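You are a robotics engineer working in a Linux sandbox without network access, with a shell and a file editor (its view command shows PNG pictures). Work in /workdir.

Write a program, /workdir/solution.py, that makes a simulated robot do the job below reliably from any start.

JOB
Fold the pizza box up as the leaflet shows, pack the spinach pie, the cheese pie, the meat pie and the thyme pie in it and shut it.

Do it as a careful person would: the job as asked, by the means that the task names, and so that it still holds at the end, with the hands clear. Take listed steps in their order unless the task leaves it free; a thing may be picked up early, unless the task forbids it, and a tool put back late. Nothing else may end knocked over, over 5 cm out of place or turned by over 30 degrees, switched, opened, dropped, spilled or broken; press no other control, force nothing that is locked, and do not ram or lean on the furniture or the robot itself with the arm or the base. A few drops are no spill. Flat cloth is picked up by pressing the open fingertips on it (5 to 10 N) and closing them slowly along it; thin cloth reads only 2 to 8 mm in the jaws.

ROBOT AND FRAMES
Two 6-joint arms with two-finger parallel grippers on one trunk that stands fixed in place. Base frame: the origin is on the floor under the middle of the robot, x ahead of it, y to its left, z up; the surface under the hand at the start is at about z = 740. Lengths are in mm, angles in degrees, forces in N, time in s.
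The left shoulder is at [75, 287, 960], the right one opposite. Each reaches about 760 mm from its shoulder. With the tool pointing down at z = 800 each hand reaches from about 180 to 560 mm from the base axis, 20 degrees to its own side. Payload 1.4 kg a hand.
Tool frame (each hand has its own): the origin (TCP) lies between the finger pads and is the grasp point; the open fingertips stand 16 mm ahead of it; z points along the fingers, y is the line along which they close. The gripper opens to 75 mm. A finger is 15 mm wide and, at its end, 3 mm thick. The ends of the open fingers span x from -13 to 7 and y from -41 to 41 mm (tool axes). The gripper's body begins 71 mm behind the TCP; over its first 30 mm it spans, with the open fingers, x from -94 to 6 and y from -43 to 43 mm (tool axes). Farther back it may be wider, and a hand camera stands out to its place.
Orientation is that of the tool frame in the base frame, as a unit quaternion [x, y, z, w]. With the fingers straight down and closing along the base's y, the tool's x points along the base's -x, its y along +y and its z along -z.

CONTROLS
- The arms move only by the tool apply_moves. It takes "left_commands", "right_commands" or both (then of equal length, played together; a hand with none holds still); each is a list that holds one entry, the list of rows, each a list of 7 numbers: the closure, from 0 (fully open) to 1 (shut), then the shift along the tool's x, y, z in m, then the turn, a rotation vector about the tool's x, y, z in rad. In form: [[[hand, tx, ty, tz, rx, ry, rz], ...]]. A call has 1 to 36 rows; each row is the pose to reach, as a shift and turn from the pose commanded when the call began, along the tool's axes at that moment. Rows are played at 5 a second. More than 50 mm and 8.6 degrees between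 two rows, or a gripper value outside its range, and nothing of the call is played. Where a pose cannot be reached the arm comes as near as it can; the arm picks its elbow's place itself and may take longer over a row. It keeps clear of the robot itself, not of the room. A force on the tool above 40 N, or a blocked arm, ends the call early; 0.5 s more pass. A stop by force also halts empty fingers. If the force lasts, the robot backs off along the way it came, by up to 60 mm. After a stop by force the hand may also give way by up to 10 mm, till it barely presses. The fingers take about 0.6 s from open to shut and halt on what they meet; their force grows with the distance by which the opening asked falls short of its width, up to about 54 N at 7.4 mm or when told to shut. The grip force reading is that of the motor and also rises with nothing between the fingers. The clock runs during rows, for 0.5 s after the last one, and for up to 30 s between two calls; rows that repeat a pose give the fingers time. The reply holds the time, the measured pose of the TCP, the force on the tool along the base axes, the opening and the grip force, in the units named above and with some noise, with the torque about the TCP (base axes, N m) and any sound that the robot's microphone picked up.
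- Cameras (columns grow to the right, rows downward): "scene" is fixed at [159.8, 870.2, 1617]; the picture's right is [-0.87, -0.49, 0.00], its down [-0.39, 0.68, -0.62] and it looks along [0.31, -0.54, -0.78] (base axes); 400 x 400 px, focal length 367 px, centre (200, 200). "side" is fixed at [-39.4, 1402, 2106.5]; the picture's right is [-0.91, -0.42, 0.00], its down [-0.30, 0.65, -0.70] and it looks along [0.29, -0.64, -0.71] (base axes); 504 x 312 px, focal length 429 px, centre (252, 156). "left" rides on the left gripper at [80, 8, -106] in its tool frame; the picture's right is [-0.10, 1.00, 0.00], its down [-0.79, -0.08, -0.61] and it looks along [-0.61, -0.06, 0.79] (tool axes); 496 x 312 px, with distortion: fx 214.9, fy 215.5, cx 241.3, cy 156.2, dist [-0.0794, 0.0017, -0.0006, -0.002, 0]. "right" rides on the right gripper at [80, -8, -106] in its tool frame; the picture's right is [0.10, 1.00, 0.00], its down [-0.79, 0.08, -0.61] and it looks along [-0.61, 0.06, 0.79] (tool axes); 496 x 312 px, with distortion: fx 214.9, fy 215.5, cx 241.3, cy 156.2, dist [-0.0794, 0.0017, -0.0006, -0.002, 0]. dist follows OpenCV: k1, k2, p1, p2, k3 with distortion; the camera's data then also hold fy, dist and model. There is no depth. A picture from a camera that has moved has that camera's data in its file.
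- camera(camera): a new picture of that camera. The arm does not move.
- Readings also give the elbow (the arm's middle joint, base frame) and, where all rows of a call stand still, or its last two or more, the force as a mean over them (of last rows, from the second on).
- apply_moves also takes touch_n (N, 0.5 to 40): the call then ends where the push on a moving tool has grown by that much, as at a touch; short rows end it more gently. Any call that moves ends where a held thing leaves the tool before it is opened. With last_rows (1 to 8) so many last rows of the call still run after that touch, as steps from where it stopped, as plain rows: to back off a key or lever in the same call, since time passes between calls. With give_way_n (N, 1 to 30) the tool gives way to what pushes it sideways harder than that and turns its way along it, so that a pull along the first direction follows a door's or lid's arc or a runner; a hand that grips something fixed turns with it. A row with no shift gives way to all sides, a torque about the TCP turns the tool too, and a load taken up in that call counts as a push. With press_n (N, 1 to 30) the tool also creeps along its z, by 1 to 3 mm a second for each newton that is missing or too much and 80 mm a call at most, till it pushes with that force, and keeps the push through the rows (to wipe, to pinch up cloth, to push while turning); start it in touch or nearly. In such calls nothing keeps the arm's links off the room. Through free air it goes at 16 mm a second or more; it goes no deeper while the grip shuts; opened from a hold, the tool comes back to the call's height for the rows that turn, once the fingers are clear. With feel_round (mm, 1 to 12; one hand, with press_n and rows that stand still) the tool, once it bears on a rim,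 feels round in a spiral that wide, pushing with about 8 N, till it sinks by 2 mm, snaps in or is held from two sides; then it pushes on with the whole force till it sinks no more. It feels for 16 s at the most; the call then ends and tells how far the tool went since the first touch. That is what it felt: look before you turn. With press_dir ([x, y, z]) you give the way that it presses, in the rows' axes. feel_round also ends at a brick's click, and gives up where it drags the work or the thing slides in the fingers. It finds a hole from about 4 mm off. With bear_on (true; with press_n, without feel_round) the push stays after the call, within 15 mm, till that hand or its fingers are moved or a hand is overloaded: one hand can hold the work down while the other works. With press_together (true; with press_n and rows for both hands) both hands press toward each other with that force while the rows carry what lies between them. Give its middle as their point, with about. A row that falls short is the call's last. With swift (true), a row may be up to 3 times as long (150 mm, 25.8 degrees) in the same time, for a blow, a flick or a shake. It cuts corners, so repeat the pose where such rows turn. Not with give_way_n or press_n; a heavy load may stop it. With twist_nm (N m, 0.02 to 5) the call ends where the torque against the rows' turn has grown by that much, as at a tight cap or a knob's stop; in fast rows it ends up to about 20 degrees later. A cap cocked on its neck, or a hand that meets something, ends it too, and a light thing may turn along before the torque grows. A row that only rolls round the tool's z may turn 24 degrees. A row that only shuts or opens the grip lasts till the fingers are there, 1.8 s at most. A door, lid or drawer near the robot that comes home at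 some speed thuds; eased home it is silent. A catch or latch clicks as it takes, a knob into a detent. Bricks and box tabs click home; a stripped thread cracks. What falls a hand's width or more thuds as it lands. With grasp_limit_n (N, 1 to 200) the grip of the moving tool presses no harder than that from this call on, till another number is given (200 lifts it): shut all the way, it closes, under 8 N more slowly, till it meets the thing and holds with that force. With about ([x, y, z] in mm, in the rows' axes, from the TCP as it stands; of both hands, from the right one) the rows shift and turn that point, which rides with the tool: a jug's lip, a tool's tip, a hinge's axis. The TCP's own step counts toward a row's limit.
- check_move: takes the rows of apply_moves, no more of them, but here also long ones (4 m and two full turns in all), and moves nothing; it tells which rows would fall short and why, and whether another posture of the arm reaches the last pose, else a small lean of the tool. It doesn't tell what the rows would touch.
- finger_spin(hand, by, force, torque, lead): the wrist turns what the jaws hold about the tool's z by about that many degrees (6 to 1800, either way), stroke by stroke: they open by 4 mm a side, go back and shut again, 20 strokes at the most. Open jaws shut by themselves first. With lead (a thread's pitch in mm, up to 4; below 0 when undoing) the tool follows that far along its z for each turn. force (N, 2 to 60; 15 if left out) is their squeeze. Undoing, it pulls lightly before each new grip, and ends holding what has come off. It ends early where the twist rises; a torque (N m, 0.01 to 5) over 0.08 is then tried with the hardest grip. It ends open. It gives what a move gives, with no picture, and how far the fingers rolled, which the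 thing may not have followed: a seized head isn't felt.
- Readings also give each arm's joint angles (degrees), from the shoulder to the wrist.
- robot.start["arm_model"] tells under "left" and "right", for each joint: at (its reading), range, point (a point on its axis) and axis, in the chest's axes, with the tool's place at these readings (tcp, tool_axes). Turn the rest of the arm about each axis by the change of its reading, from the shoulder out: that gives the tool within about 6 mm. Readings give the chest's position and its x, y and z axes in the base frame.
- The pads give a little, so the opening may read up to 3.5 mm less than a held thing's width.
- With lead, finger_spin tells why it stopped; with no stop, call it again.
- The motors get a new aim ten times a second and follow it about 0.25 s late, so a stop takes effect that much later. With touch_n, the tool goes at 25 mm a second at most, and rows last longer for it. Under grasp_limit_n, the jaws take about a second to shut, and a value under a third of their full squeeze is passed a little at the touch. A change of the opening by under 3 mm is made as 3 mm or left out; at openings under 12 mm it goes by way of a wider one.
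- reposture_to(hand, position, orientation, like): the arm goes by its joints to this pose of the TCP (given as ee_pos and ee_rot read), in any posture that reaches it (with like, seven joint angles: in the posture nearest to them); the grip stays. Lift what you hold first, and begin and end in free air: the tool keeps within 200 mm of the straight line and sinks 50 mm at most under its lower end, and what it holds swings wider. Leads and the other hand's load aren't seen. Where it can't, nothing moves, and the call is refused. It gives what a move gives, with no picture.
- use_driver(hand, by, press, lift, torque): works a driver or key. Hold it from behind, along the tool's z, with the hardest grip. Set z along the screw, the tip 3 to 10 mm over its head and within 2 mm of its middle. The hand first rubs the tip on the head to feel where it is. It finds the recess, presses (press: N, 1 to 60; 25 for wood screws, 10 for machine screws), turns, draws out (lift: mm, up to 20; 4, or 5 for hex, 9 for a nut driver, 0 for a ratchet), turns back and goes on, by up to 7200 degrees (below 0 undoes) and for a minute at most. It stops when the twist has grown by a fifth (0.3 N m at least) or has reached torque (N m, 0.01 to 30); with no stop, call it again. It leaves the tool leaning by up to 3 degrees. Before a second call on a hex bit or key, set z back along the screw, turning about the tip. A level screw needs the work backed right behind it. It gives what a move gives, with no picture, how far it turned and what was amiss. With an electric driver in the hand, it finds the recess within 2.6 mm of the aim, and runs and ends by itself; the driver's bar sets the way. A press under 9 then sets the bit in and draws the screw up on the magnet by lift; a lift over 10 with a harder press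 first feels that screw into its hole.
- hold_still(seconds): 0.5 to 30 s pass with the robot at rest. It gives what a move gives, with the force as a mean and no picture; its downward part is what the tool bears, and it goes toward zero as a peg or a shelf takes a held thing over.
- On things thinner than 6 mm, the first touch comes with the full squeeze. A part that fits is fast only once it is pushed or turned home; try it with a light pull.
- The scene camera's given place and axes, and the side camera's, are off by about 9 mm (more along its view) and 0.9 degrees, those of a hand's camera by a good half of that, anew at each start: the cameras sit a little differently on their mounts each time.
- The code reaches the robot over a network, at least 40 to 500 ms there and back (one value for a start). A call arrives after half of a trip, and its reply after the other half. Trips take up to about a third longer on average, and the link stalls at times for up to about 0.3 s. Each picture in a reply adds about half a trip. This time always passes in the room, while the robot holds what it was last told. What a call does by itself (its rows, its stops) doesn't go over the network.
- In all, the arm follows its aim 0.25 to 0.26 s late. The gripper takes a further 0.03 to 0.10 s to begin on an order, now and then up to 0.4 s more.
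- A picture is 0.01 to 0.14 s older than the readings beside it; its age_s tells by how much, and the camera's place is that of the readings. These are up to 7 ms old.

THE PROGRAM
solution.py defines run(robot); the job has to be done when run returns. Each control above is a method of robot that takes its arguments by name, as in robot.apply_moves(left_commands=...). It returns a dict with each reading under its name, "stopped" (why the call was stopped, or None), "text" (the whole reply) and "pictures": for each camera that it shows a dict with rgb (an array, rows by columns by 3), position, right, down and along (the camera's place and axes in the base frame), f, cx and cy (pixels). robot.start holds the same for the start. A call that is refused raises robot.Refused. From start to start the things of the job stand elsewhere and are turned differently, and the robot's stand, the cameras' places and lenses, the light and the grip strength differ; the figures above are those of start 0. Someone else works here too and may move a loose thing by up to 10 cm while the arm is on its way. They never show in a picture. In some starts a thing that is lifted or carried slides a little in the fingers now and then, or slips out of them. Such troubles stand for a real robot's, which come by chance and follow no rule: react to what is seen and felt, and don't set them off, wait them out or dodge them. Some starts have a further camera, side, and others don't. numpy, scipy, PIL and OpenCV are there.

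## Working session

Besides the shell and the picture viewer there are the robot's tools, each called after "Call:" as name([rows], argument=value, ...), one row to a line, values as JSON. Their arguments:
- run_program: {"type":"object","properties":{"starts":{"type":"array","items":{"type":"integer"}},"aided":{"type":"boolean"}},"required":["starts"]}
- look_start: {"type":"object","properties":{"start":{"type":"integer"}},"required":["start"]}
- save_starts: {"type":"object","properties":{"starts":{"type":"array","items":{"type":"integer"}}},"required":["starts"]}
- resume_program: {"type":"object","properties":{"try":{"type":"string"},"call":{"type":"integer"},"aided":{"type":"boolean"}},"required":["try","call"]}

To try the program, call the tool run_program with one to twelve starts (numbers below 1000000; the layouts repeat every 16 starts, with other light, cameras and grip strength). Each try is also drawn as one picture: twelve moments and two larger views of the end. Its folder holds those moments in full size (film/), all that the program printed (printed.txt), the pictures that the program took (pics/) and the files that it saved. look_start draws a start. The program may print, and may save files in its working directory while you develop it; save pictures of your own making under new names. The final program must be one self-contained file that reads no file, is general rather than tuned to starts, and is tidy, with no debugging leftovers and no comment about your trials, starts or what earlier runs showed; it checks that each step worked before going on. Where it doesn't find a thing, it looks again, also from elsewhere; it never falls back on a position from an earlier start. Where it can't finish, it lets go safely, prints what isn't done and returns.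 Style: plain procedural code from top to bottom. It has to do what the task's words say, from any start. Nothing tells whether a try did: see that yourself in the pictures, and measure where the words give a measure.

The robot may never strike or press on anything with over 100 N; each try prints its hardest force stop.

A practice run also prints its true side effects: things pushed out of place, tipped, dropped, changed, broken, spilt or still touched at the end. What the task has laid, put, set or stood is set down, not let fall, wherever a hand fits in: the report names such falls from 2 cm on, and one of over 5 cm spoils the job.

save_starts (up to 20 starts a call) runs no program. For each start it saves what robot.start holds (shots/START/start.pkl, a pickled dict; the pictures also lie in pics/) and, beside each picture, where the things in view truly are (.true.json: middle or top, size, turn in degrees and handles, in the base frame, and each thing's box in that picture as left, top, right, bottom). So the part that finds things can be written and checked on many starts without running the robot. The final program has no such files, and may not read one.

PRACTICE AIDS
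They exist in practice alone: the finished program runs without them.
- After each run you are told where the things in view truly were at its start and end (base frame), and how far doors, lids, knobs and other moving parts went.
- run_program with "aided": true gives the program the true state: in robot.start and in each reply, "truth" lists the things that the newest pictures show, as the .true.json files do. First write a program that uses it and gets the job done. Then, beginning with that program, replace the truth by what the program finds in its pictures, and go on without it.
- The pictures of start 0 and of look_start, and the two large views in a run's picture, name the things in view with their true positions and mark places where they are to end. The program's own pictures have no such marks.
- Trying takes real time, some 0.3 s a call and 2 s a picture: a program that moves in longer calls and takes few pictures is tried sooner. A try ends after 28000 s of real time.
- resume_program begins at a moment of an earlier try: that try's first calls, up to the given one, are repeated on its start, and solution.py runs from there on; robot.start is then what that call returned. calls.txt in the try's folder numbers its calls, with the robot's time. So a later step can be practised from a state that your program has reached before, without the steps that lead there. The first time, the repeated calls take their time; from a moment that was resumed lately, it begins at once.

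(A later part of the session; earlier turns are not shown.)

View /workdir/runs/053_start14/film.png

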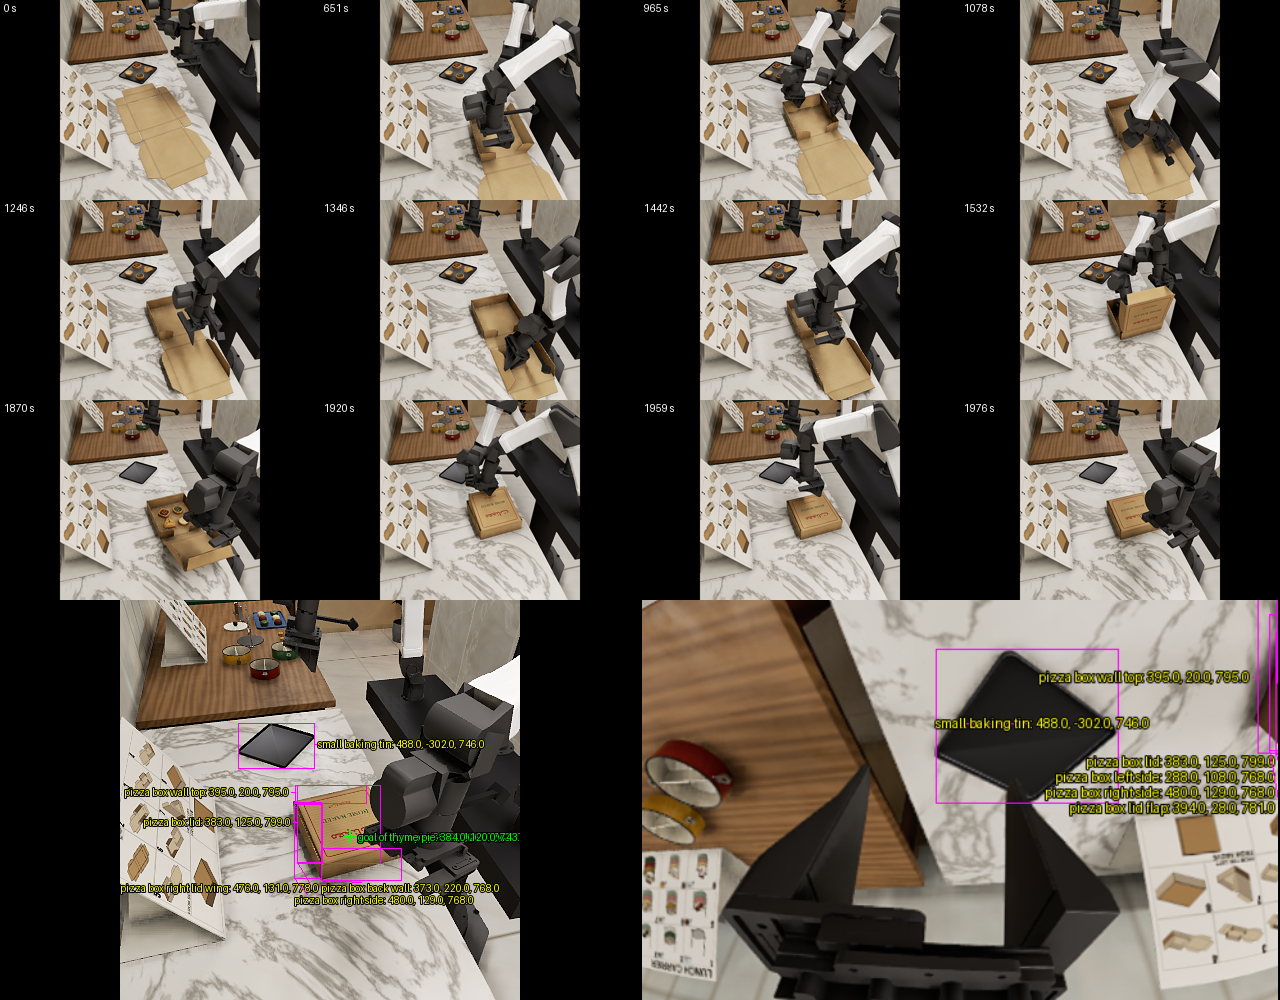

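```bash
cd /workdir; cp -r src bak/src_run53; for s in 3 14; do echo "=== $s"; sed -n '1,/kept [0-9]* 5 t/p' runs/053_start$s/printed.txt | grep -v "^      T:" | cut -c1-170 | grep -v "^ *#[0-9]* *$" | grep -v "plan \|   fit" ; done
```

```text
=== 3
== kept 25 0 t=21
   touch -4.3
table edge 329.280571281173
tray [ 676. -300.   25.] felt -408.6944797732361 goal [ 606. -300.   25.]
   slide (180, -1, 34, 0) [ 606. -300.   25.] [ 680. -290.   24.] 0.46
   touch -3.9
== kept 147 1 t=127
  #166 ns pinch 84,1 tilt 39/40 op 49.4 true 43 -> est 19 true 20 at [459.1 158.8  -0.6] sh 0.97
  #202 ns pinch 84,1 tilt 40/40 op 45.2 true 65 -> est 34 true 34 at [462.  158.1  -0.8] sh 0.98
  #236 ns stand 84,1 tilt 33/33 op 2.2 true 122 -> est 72 true 69 at [461.9 157.3  -0.9] sh 0.97
shift ('near side', 40, 1) [406. 230.   2.] [407.  229.8   1.7]
  #291 fs pinch 0,1 tilt 45/45 op 47.7 true 47 -> est 19 true 21 at [406.1 229.5   1.3] sh 0.97
  #325 fs pinch 0,1 tilt 45/45 op 40.5 true 74 -> est 35 true 39 at [403.9 229.3   0.8] sh 0.98
  #361 fs stand 0,1 tilt 63/62 op 2.2 true 148 -> est 86 true 85 at [400.9 230.6   0.6] sh 0.98
#376 raise the side walls est [400.9 230.6   0.6] fs=86 ns=72 ffe=-12 nfe=-2 fbe=-10 nbe=1 sh 0.98
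== kept 378 2 t=344
near back ear (-1, 0) 2.5 nbe=145.3 ns=91.3
far back ear (1, 15) 2.5 fbe=145.4 fs=89.7
far front ear (1, 28) 2.5 ffe=145.2 fs=88.8
near front ear (-1, 0) 2.4 nfe=144.8 ns=89.6
#516 fold the ears in est [399.2 231.7   1.2] fs=88 ns=72 ffe=85 nfe=85 fbe=82 nbe=85 sh 0.99
== kept 518 3 t=507
shift ('near side', 40, 1) [393. 120.   0.] [395.3 121.8   0.2]
roll (0, -1, 0) -0.001669021116572838 -0.18147521936431862 18.791422675567503
   touch -3.6
   #573 row 14 (right hand): the held thing left the tool
== kept 581 down
   #583 row 1 (right hand): the held thing left the tool
#589 squeezed tip [  4.2 -92.6  22.5] lag [ 0 -2  0] F [2 1 1] op 8.5 T: front=90 top=71 inner=109
#595 pushed tip [ -0.7 -94.9  15.3] lag [51 40 80] F [ 4  0 25] op 9.0 T: front=90 top=74 inner=106
#605 squeezed tip [  4.  -92.3  19.7] lag [ 0 -2 -3] F [1 0 0] op 8.5 T: front=90 top=74 inner=106
#611 pushed tip [ -1.1 -94.6  13.3] lag [51 41 81] F [ 3 -1 25] op 9.0 T: front=90 top=77 inner=104
#621 squeezed tip [  2.7 -91.6  21.2] lag [-1 -1 -1] F [1 0 0] op 8.5 T: front=90 top=76 inner=104
#627 pushed tip [ -2.4 -93.7  15.4] lag [51 41 81] F [ 3 -1 25] op 9.0 T: front=90 top=78 inner=102
#637 squeezed tip [  3.5 -91.4  20.7] lag [-1 -1 -2] F [-1 -2  0] op 8.5 T: front=90 top=78 inner=103
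#643 pushed tip [ -1.5 -93.5  15. ] lag [50 41 82] F [ 3 -1 24] op 9.0 T: front=90 top=79 inner=102
#653 squeezed tip [  3. -91.  23.] lag [-1  0  1] F [1 0 0] op 8.5 T: front=90 top=78 inner=102
#659 pushed tip [ -2.5 -92.8  17.1] lag [51 41 81] F [ 3 -1 24] op 9.0 T: front=90 top=79 inner=101
#669 squeezed tip [  5.  -90.2  22.6] lag [1 0 0] F [1 0 0] op 8.7 T: front=90 top=78 inner=102
#675 pushed tip [ -0.  -92.2  16.4] lag [50 40 82] F [ 4  0 24] op 9.0 T: front=90 top=79 inner=101
#685 squeezed tip [  4.9 -90.3  21.4] lag [ 1  0 -1] F [-1 -1  0] op 8.7 T: front=90 top=78 inner=102
#691 pushed tip [ -0.6 -92.4  15.8] lag [52 41 82] F [ 4  0 24] op 9.0 T: front=90 top=79 inner=101
FAILED roll the front wall over the front wall's tabs are not home ['fold_front']
== kept 705 failed
#711 backed off est [396.4 123.    0.8] fs=91 ns=89 ffe=86 nfe=85 fbe=83 nbe=86 front=90 top=81 inner=98 sh 0.97
roll (0, -1, 0) 90.30089077429653 178.95063202162376 18.14311385735273
== kept 739 down
#745 squeezed tip [ -6.6 -94.2   4.7] lag [-1 -1  0] F [2 0 0] op 8.4 T: front=90 top=78 inner=102
#751 pushed tip [-11.3 -97.1  -1.9] lag [52 43 77] F [ 4  0 26] op 8.8 T: front=90 top=78 inner=102
#761 squeezed tip [ -7.4 -93.8   5.7] lag [-2  0  1] F [1 0 1] op 8.5 T: front=90 top=77 inner=104
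#767 pushed tip [-12.3 -96.7  -1.8] lag [49 42 77] F [ 3 -1 26] op 8.8 T: front=90 top=79 inner=101
#777 squeezed tip [ -8.2 -94.2   4.4] lag [-2 -1 -1] F [ 0 -1  1] op 8.4 T: front=90 top=78 inner=103
#783 pushed tip [-12.6 -96.6  -1.9] lag [50 42 78] F [ 3  0 26] op 8.8 T: front=90 top=78 inner=102
#793 squeezed tip [ -6.  -93.8   5. ] lag [0 0 0] F [1 0 1] op 8.5 T: front=90 top=77 inner=104
#799 pushed tip [-10.4 -96.5  -1.8] lag [51 42 78] F [ 4  0 25] op 8.8 T: front=90 top=79 inner=102
#809 squeezed tip [ -5.5 -93.7   4.4] lag [ 0  0 -1] F [ 0 -1  1] op 8.5 T: front=90 top=78 inner=103
#815 pushed tip [ -9.7 -96.2  -2.1] lag [51 42 79] F [ 4  1 26] op 8.8 T: front=90 top=79 inner=102
#825 squeezed tip [ -5.8 -93.7   4.5] lag [0 0 0] F [-1 -2  0] op 8.4 T: front=90 top=77 inner=103
#831 pushed tip [-10.2 -96.1  -2.2] lag [51 43 78] F [ 3  0 26] op 8.8 T: front=90 top=78 inner=103
#841 squeezed tip [ -5.3 -93.5   5.5] lag [0 0 1] F [1 0 1] op 8.5 T: front=90 top=77 inner=104
#847 pushed tip [-10.  -95.9  -1.9] lag [52 43 77] F [ 4  0 25] op 8.8 T: front=90 top=79 inner=101
FAILED roll the front wall over the front wall's tabs are not home ['fold_front']
== kept 861 failed
#867 backed off est [395.1 121.9   0.7] fs=91 ns=89 ffe=86 nfe=85 fbe=83 nbe=85 front=90 top=81 inner=98 sh 0.97
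roll (0, -1, 0) 90.2791068112203 178.95584233878077 19.227876159600505
== kept 895 down
#901 squeezed tip [ -0.6 -94.5   5.3] lag [ 0 -1  0] F [1 1 0] op 8.4 T: front=90 top=78 inner=102
#907 pushed tip [ -6.4 -97.   -2. ] lag [52 43 77] F [ 2  0 25] op 8.8 T: front=90 top=78 inner=102
#917 squeezed tip [ -0.3 -94.4   6.8] lag [ 0 -1  1] F [-1 -1  0] op 8.4 T: front=90 top=78 inner=103
#923 pushed tip [ -5.  -96.7  -0.5] lag [52 43 78] F [ 4  1 25] op 8.8 T: front=90 top=80 inner=100
   #925  heard: click, click
#933 squeezed tip [ -1.1 -94.2   4.6] lag [-1  0 -1] F [-1 -1  0] op 8.4 T: front=90 top=80 inner=101
#939 pushed tip [ -5.9 -96.7  -1.8] lag [53 43 78] F [ 3  0 25] op 9.0 T: front=90 top=80 inner=101
#953 roll the front wall over est [393.6 120.7   0.3] fs=91 ns=89 ffe=86 nfe=85 fbe=83 nbe=85 front=90 top=81 inner=98 sh 0.99
== kept 955 4 t=967
shift ('near side', 40, 1) [409. 120.  -6.] [409.  119.6  -6.1]
  #999 nw pinch -40,-1 tilt 44/45 op 41.3 true 49 -> est 20 true 23 at [408.9 118.2  -6.4] sh 0.97
shift ('near side', 40, 1) [409. 120.   0.] [407.5 120.4  -0.5]
  #1044 nw stand -40,-1 tilt 41/42 op 2.0 true 131  #1049 nw parted -40,-1 tilt 40/42 op 13.4 true 136  #1052 nw pressed -40,-1 tilt 40/42 op 13.2 true 159 -> est 89 true
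shift ('near side', 40, 1) [393. 120.   0.] [393.7 119.4  -0.1]
  #1107 fw pinch 0,1 tilt 42/45 op 0.0 true 12 -> est 10 true 12 at [392.5 118.2  -0.6] sh 0.99
  #1143 fw pinch 0,1 tilt 44/45 op 39.9 true 61 -> est 28 true 32 at [390.6 117.1  -0.3] sh 0.98
  #1179 fw stand 0,-1 tilt 61/62 op 2.1 true 150 -> est 89 true 87 at [391.9 118.1   0. ] sh 0.94
  #1213 flap pinch -58,1 tilt 44/45 op 40.0 true 48 -> est 19 true 23 at [391.1 115.5   0. ] sh 0.99
  #1249 flap pinch -58,1 tilt 44/45 op 28.6 true 84 -> est 41 true 45 at [391.7 108.6   0.1] sh 0.99
  #1285 flap stand -58,1 tilt 61/62 op 2.1 true 151 -> est 87 true 87 at [389.3 103.3  -0.3] sh 0.99
#1300 raise the lid's wings and flap est [389.3 103.3  -0.3] fs=91 ns=90 ffe=86 nfe=85 fbe=84 nbe=85 front=91 top=81 inner=98 fw=89 nw=89 flap=87 sh 0.99
== kept 1302 5 t=1297
=== 14
== kept 23 0 t=30
   touch -0.7
table edge 250
tray [ 492. -310.  139.] felt -423.3303819932728 goal [ 492. -310.  139.]
== kept 56 1 t=79
  #77 ns pinch 84,-1 tilt 35/35 op 49.2 true 38 -> est 14 true 17 at [479.9  41.2  10.3] sh 1.00
  #113 ns pinch 84,-1 tilt 35/35 op 46.8 true 55 -> est 27 true 28 at [479.2  41.   10.3] sh 1.00
  #143 ns stand 84,-1 tilt 21/22 op 2.1 true 110 -> est 64 true 63 at [482.9  41.3  10. ] sh 1.00
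shift ('near side', 40, 1) [398. 230.   2.] [400.3 227.1   1.2]
   #200 row 9 (left hand): the force on the tool passed its limit at 40 N (the readings are from after the stop)
  #200 fs pinch 0,1 tilt 16/45 op 49.8 true 4 -> est 5 true 4 at [396.  228.2   0.8] sh 1.00
  #236 fs pinch 0,1 tilt 41/45 op 0.0 true 4 -> est 4 true 4 at [391.1 228.7   0.6] sh 0.99
  #270 fs pinch 0,1 tilt 44/45 op 48.3 true 52 -> est 18 true 25 at [388.8 229.4   0.2] sh 0.99
  #304 fs pinch 0,1 tilt 43/45 op 37.2 true 80 -> est 37 true 44 at [384.5 228.1  -0.4] sh 0.98
shift ('near side', 40, 1) [398. 230.   2.] [399.4 229.1   1.3]
  #355 fs stand 30,1 tilt 62/62 op 2.4 true 147 -> est 86 true 86 at [395.9 229.    0.9] sh 0.93
#370 raise the side walls est [395.9 229.    0.9] fs=86 ns=66 ffe=-11 nfe=-2 fbe=3 nbe=1 sh 0.93
== kept 372 2 t=492
near back ear (-1, 0) 2.4 nbe=144.9 ns=90.1
far back ear (1, 0) 2.4 fbe=145.5 fs=89.9
far front ear (1, 28) 2.4 ffe=145.7 fs=89.4
near front ear (-1, 0) 2.4 nfe=144.7 ns=90.9
#510 fold the ears in est [396.6 229.    1.1] fs=89 ns=65 ffe=86 nfe=85 fbe=84 nbe=85 sh 1.00
== kept 512 3 t=717
shift ('near side', 40, 1) [385. 120.   6.] [387.4 122.2   6.5]
roll (0, -1, 0) 0.11954667643818921 -0.09673831551644675 19.8759280223192
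   touch -3.9
== kept 575 down
#585 squeezed tip [  2.4 -85.2  34.3] lag [ 1 -1  4] F [ 0 -1  1] op 15.0 T: front=89 top=90 inner=72
#595 squeezed tip [  2.8 -85.9  36. ] lag [ 1 -1  5] F [ 0 -1  2] op 13.8 T: front=89 top=87 inner=77
#605 squeezed tip [  2.6 -85.8  36.5] lag [ 1 -1  6] F [-2 -2  2] op 13.8 T: front=89 top=87 inner=77
#615 squeezed tip [  3.1 -86.6  39.4] lag [ 1 -1  9] F [-1 -2  2] op 12.9 T: front=89 top=88 inner=76
#625 squeezed tip [  2.8 -87.4  40.8] lag [ 1 -2 10] F [2 0 2] op 12.3 T: front=89 top=87 inner=77
#635 squeezed tip [  2.6 -87.5  41.7] lag [ 1 -1 11] F [ 0 -1  3] op 12.0 T: front=89 top=88 inner=75
#645 squeezed tip [  2.5 -88.3  44.2] lag [ 1 -2 14] F [-1 -2  4] op 11.1 T: front=89 top=85 inner=79
#651 pushed tip [ -2.1 -90.5  35.6] lag [50 31 79] F [ 4 -1 29] op 11.4 T: front=89 top=86 inner=79
FAILED roll the front wall over the front wall's tabs are not home ['fold_front']
== kept 665 failed
#671 backed off est [394.4 120.8   6.8] fs=89 ns=88 ffe=86 nfe=85 fbe=84 nbe=86 front=52 top=62 inner=40 sh 0.97
roll (-22, -1, 15) 51.52613420449455 100.2554026003236 7.226033099631028
   #695 row 13 (right hand): the held thing left the tool
== kept 703 down
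#713 squeezed tip [ 26.8 -91.9  18.7] lag [ 1 -2  2] F [1 0 1] op 8.4 T: front=90 top=69 inner=111
   #717  heard: click, click
#719 pushed tip [ 23.2 -93.7  11. ] lag [57 40 83] F [-2 -2 26] op 9.0 T: front=90 top=80 inner=100
#733 roll the front wall over est [402.8 118.5   7.6] fs=90 ns=90 ffe=86 nfe=85 fbe=84 nbe=86 front=91 top=81 inner=98 sh 0.99
== kept 735 4 t=1016
shift ('near side', 40, 1) [385. 120.   6.] [384.8 119.8   6.2]
  #777 nw pinch -40,-1 tilt 44/45 op 41.4 true 49 -> est 21 true 24 at [386.8 118.3   5.9] sh 0.96
  #809 nw stand 0,-1 tilt 48/48 op 2.1 true 138  #814 nw parted 0,-1 tilt 47/48 op 13.5 true 152  #817 nw pressed 0,-1 tilt 47/48 op 13.2 true 155 -> est 87 true 85 at [3
  #851 fw pinch 0,1 tilt 44/45 op 41.4 true 49 -> est 18 true 24 at [389.8 117.9   5.4] sh 0.98
  #883 fw pinch 0,1 tilt 44/45 op 34.5 true 77 -> est 37 true 43 at [387.3 118.2   5.3] sh 0.99
  #913 fw stand 0,1 tilt 47/48 op 2.1 true 137  #918 fw parted 0,1 tilt 45/48 op 11.7 true 137  #921 fw pressed 0,1 tilt 45/48 op 11.7 true 139 -> est 80 true 80 at [372.
  #953 fw stand 0,1 tilt 47/48 op 2.1 true 138  #958 fw parted 0,1 tilt 45/48 op 13.5 true 140  #961 fw pressed 0,1 tilt 45/48 op 12.6 true 150 -> est 86 true 85 at [364.
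shift ('near side', 40, 1) [385. 120.   6.] [383.8 118.6   6. ]
  #1016 flap pinch -30,1 tilt 44/45 op 41.1 true 49 -> est 21 true 24 at [383.6 115.1   5.9] sh 1.00
  #1048 flap stand -58,1 tilt 62/62 op 2.1 true 152 -> est 90 true 89 at [383.4 113.6   5.9] sh 0.99
#1063 raise the lid's wings and flap est [383.4 113.6   5.9] fs=90 ns=91 ffe=86 nfe=86 fbe=84 nbe=86 front=91 top=81 inner=98 back=1 lid=-1 fw=85 nw=87 flap=90 sh 0.99
== kept 1065 5 t=1487
```

```bash
cd /workdir && for s in 6 13 0 9; do echo "=== $s"; sed -n '1,/kept [0-9]* 5 t/p' runs/053_start$s/printed.txt | grep -v "^      T:" | grep -E "roll|squeezed|pushed|FAILED|heard|row |BAD|op 0.0" | sed -E 's/ lag.* F / F /; s/ T://; s/ -> est.*//' | cut -c1-120 ; done; echo; for s in 3 14 6 13 0 9; do echo $s; grep " plan " runs/053_start$s/printed.txt | head -3 | cut -c1-150; done
```

```text
=== 6
  #184 fs pinch 0,1 tilt 40/45 op 0.0 true 6
roll (0, -1, 0) -0.15816810221470773 -0.22594485262245545 12.239479544113124
   #666 row 14 (right hand): the held thing left the tool
#684 squeezed tip [  6.  -84.6  31.8] F [ 0 -2  2] op 14.6 front=89 top=85 inner=81
#694 squeezed tip [  6.4 -84.7  32. ] F [ 0 -2  1] op 14.6 front=89 top=84 inner=82
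#704 squeezed tip [  7.2 -85.   31.8] F [ 2 -1  1] op 13.7 front=89 top=79 inner=89
#714 squeezed tip [  7.6 -84.8  32. ] F [ 0 -2  1] op 13.2 front=90 top=77 inner=92
#724 squeezed tip [  7.6 -85.9  31.9] F [-2 -3  1] op 12.0 front=90 top=73 inner=98
#734 squeezed tip [  8.3 -88.2  32.6] F [-2 -3  1] op 9.1 front=90 top=69 inner=109
   #738  heard: click, click
#740 pushed tip [  1.9 -87.9  20.6] F [ 4  0 24] op 9.1 front=90 top=80 inner=100
#754 roll the front wall over est [390.7 122.6   6.5] fs=91 ns=89 ffe=86 nfe=84 fbe=83 nbe=86 front=90 top=81 inner=98 s
  #779 nw pinch 0,-1 tilt 44/45 op 0.0 true 2
  #959 fw stand 0,1 tilt 47/48 op 2.2 true 137  #964 fw parted 0,1 tilt 45/48 op 13.7 true 146   #967 row 27 (left hand)
=== 13
roll (0, -1, 0) -0.025214506262210012 -0.1528717436602406 21.268801558703558
   #502 row 12 (right hand): the held thing left the tool
   #504 row 3 (right hand): the held thing left the tool
#522 squeezed tip [  4.1 -84.5  34.9] F [ 0 -1  2] op 15.3 front=89 top=92 inner=69
#532 squeezed tip [  4.6 -84.9  36.3] F [-1 -3  2] op 14.7 front=89 top=91 inner=71
#542 squeezed tip [  5.  -84.3  36.5] F [-1 -2  2] op 14.7 front=89 top=91 inner=71
#552 squeezed tip [  5.7 -84.6  36.6] F [ 2 -1  3] op 14.4 front=89 top=90 inner=72
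#562 squeezed tip [  6.  -84.   36.4] F [ 1 -1  2] op 14.7 front=89 top=91 inner=71
#572 squeezed tip [  6.4 -84.6  37.4] F [ 0 -2  2] op 14.1 front=89 top=91 inner=71
#582 squeezed tip [  6.9 -84.4  37.5] F [-1 -2  2] op 14.1 front=89 top=91 inner=72
FAILED roll the front wall over the front wall's tabs are not home ['fold_front']
roll (-22, -1, 15) 53.203664134261615 97.86413406314884 6.019920233771131
   #626 row 13 (right hand): the held thing left the tool
#640 squeezed tip [ 24.9 -92.8  15.8] F [0 0 0] op 8.4 front=90 top=70 inner=110
#646 pushed tip [ 21.8 -92.6   7.6] F [-1 -1 24] op 9.0 front=90 top=79 inner=101
   #648  heard: click, click
#656 squeezed tip [ 23.2 -91.9  13.6] F [0 0 0] op 8.7 front=90 top=80 inner=100
#662 pushed tip [ 18.5 -91.6   5.4] F [ 0 -1 24] op 9.0 front=90 top=80 inner=100
#676 roll the front wall over est [398.  120.6   6.6] fs=90 ns=89 ffe=87 nfe=85 fbe=83 nbe=85 front=90 top=81 inner=98 s
=== 0
roll (0, -1, 0) -0.024150510501087248 -0.2119191439008056 12.237361194170262
#505 squeezed tip [  4.9 -85.2  31.6] F [-1 -2  0] op 15.6 front=89 top=89 inner=74
#515 squeezed tip [  4.9 -85.8  32.7] F [-1 -2  1] op 14.8 front=89 top=86 inner=78
#525 squeezed tip [  4.8 -85.8  32.7] F [-1 -3  1] op 14.6 front=89 top=86 inner=78
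#535 squeezed tip [  4.9 -86.1  33.6] F [-1 -2  2] op 14.3 front=89 top=85 inner=80
#545 squeezed tip [  4.8 -86.1  34.7] F [-1 -3  2] op 14.0 front=89 top=85 inner=79
#555 squeezed tip [  4.7 -86.9  35.6] F [-1 -3  2] op 13.4 front=89 top=84 inner=82
#565 squeezed tip [  4.9 -86.7  36.2] F [ 0 -2  2] op 13.4 front=89 top=84 inner=81
FAILED roll the front wall over the front wall's tabs are not home ['fold_front']
roll (-22, -1, 15) 51.5678028764667 101.61532715273798 7.469555957130629
   #613 row 7 (right hand): the held thing left the tool
#623 squeezed tip [ 19.8 -94.5   9.5] F [-1 -1  0] op 8.5 front=90 top=68 inner=112
#629 pushed tip [ 16.6 -95.2   3.2] F [-2 -1 25] op 8.6 front=90 top=70 inner=110
#639 squeezed tip [ 20.3 -94.2   8.8] F [-1 -2  0] op 8.4 front=90 top=71 inner=109
#645 pushed tip [ 15.8 -94.5   1.6] F [-1 -1 24] op 8.8 front=90 top=78 inner=102
#655 squeezed tip [ 19.5 -93.7   7.3] F [1 1 0] op 8.5 front=90 top=79 inner=101
   #659  heard: click, click
#661 pushed tip [ 15.3 -94.    0.8] F [-1 -1 24] op 8.9 front=90 top=80 inner=100
#675 roll the front wall over est [391.1 122.9   7.8] fs=91 ns=89 ffe=85 nfe=85 fbe=85 nbe=86 front=90 top=81 inner=98 s
=== 9
roll (0, -1, 0) 0.0023585895214666246 -0.12005109869869418 12.237077038712528
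#441 squeezed tip [  2.7 -93.6  29.6] F [-1 -1  0] op 8.7 front=90 top=72 inner=108
   #445  heard: click, click
#447 pushed tip [ -2.  -96.4  23. ] F [ 3 -1 27] op 9.0 front=90 top=81 inner=100
#461 roll the front wall over est [385.2 120.8   6.3] fs=90 ns=91 ffe=86 nfe=84 fbe=84 nbe=86 front=90 top=81 inner=98 s

3
#571 plan [-75.6  76.5] 56 tip [  2.6 -76.8  82.2] lag [ 5 -4 13] F [-1 -4  4] op 56.1 T: front=90 top=34 inner=13 fs=84
#577 plan [-73.6  10.5] 30 tip [  4.2 -72.3  23.9] lag [ 4 -5 21] F [-2 -3  5] op 29.1 T: front=90 top=79 inner=68 fs=88
#581 plan [-92.6  10.5] 10 tip [  4.3 -89.   22.4] lag [ 3 -3 11] F [ 3 -1  4] op 11.6 T: front=90 top=69 inner=106 fs=88
14
#567 plan [-75.6  76.5] 56 tip [  0.4 -77.3  84.2] lag [ 3 -5 16] F [-1 -3  4] op 55.5 T: front=90 top=26 inner=13 fs=85
#571 plan [-73.6  10.5] 30 tip [  1.2 -69.5  31.1] lag [ 1 -3 28] F [-3 -4  8] op 29.7 T: front=90 top=98 inner=37 fs=91
#575 plan [-92.6  10.5] 10 tip [  1.7 -84.1  30.8] lag [ 1  0 19] F [ 0 -2  5] op 16.2 T: front=89 top=93 inner=68 fs=90
6
#664 plan [-75.6  76.5] 56 tip [  2.5 -75.8  80.2] lag [ 4 -3 10] F [-1 -4  4] op 56.4 T: front=90 top=33 inner=13 fs=87
#670 plan [-73.6  10.5] 30 tip [  4.7 -69.5  31. ] lag [ 4 -3 27] F [-2 -4  8] op 29.8 T: front=90 top=98 inner=37 fs=90
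#674 plan [-92.6  10.5] 10 tip [  5.  -84.1  29.8] lag [ 4  0 18] F [ 2 -2  7] op 15.4 T: front=89 top=86 inner=78 fs=90
13
#500 plan [-75.6  76.5] 56 tip [  2.1 -77.8  82.3] lag [ 5 -5 13] F [ 0 -4  4] op 55.5 T: front=90 top=29 inner=13 fs=86
#508 plan [-73.6  10.5] 30 tip [  3.5 -69.6  33.6] lag [ 3 -3 30] F [-3 -3  9] op 29.4 T: front=90 top=99 inner=35 fs=90
#512 plan [-92.6  10.5] 10 tip [  3.7 -83.6  31.7] lag [ 2  0 20] F [ 1 -1  7] op 16.2 T: front=89 top=94 inner=67 fs=90
0
#487 plan [-75.6  76.5] 56 tip [  2.2 -76.2  82.6] lag [ 4 -4 13] F [-1 -3  4] op 56.5 T: front=90 top=29 inner=13 fs=86
#491 plan [-73.6  10.5] 30 tip [  4.3 -71.2  29.9] lag [ 4 -4 27] F [-3 -4  8] op 28.2 T: front=90 top=98 inner=41 fs=90
#495 plan [-92.6  10.5] 10 tip [  4.5 -83.3  28.9] lag [ 3  0 17] F [2 0 5] op 17.2 T: front=89 top=93 inner=69 fs=90
9
#423 plan [-75.6  76.5] 56 tip [  1.2 -76.7  82.1] lag [ 4 -4 13] F [-1 -3  4] op 55.5 T: front=91 top=32 inner=13 fs=83
#427 plan [-73.6  10.5] 30 tip [  2.7 -73.7  28. ] lag [ 3 -6 25] F [-2 -4  7] op 28.1 T: front=90 top=98 inner=46 fs=90
#431 plan [-92.6  10.5] 10 tip [  2.8 -88.6  27.2] lag [ 2 -3 15] F [ 2 -2  5] op 13.8 T: front=90 top=75 inner=94 fs=88
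```

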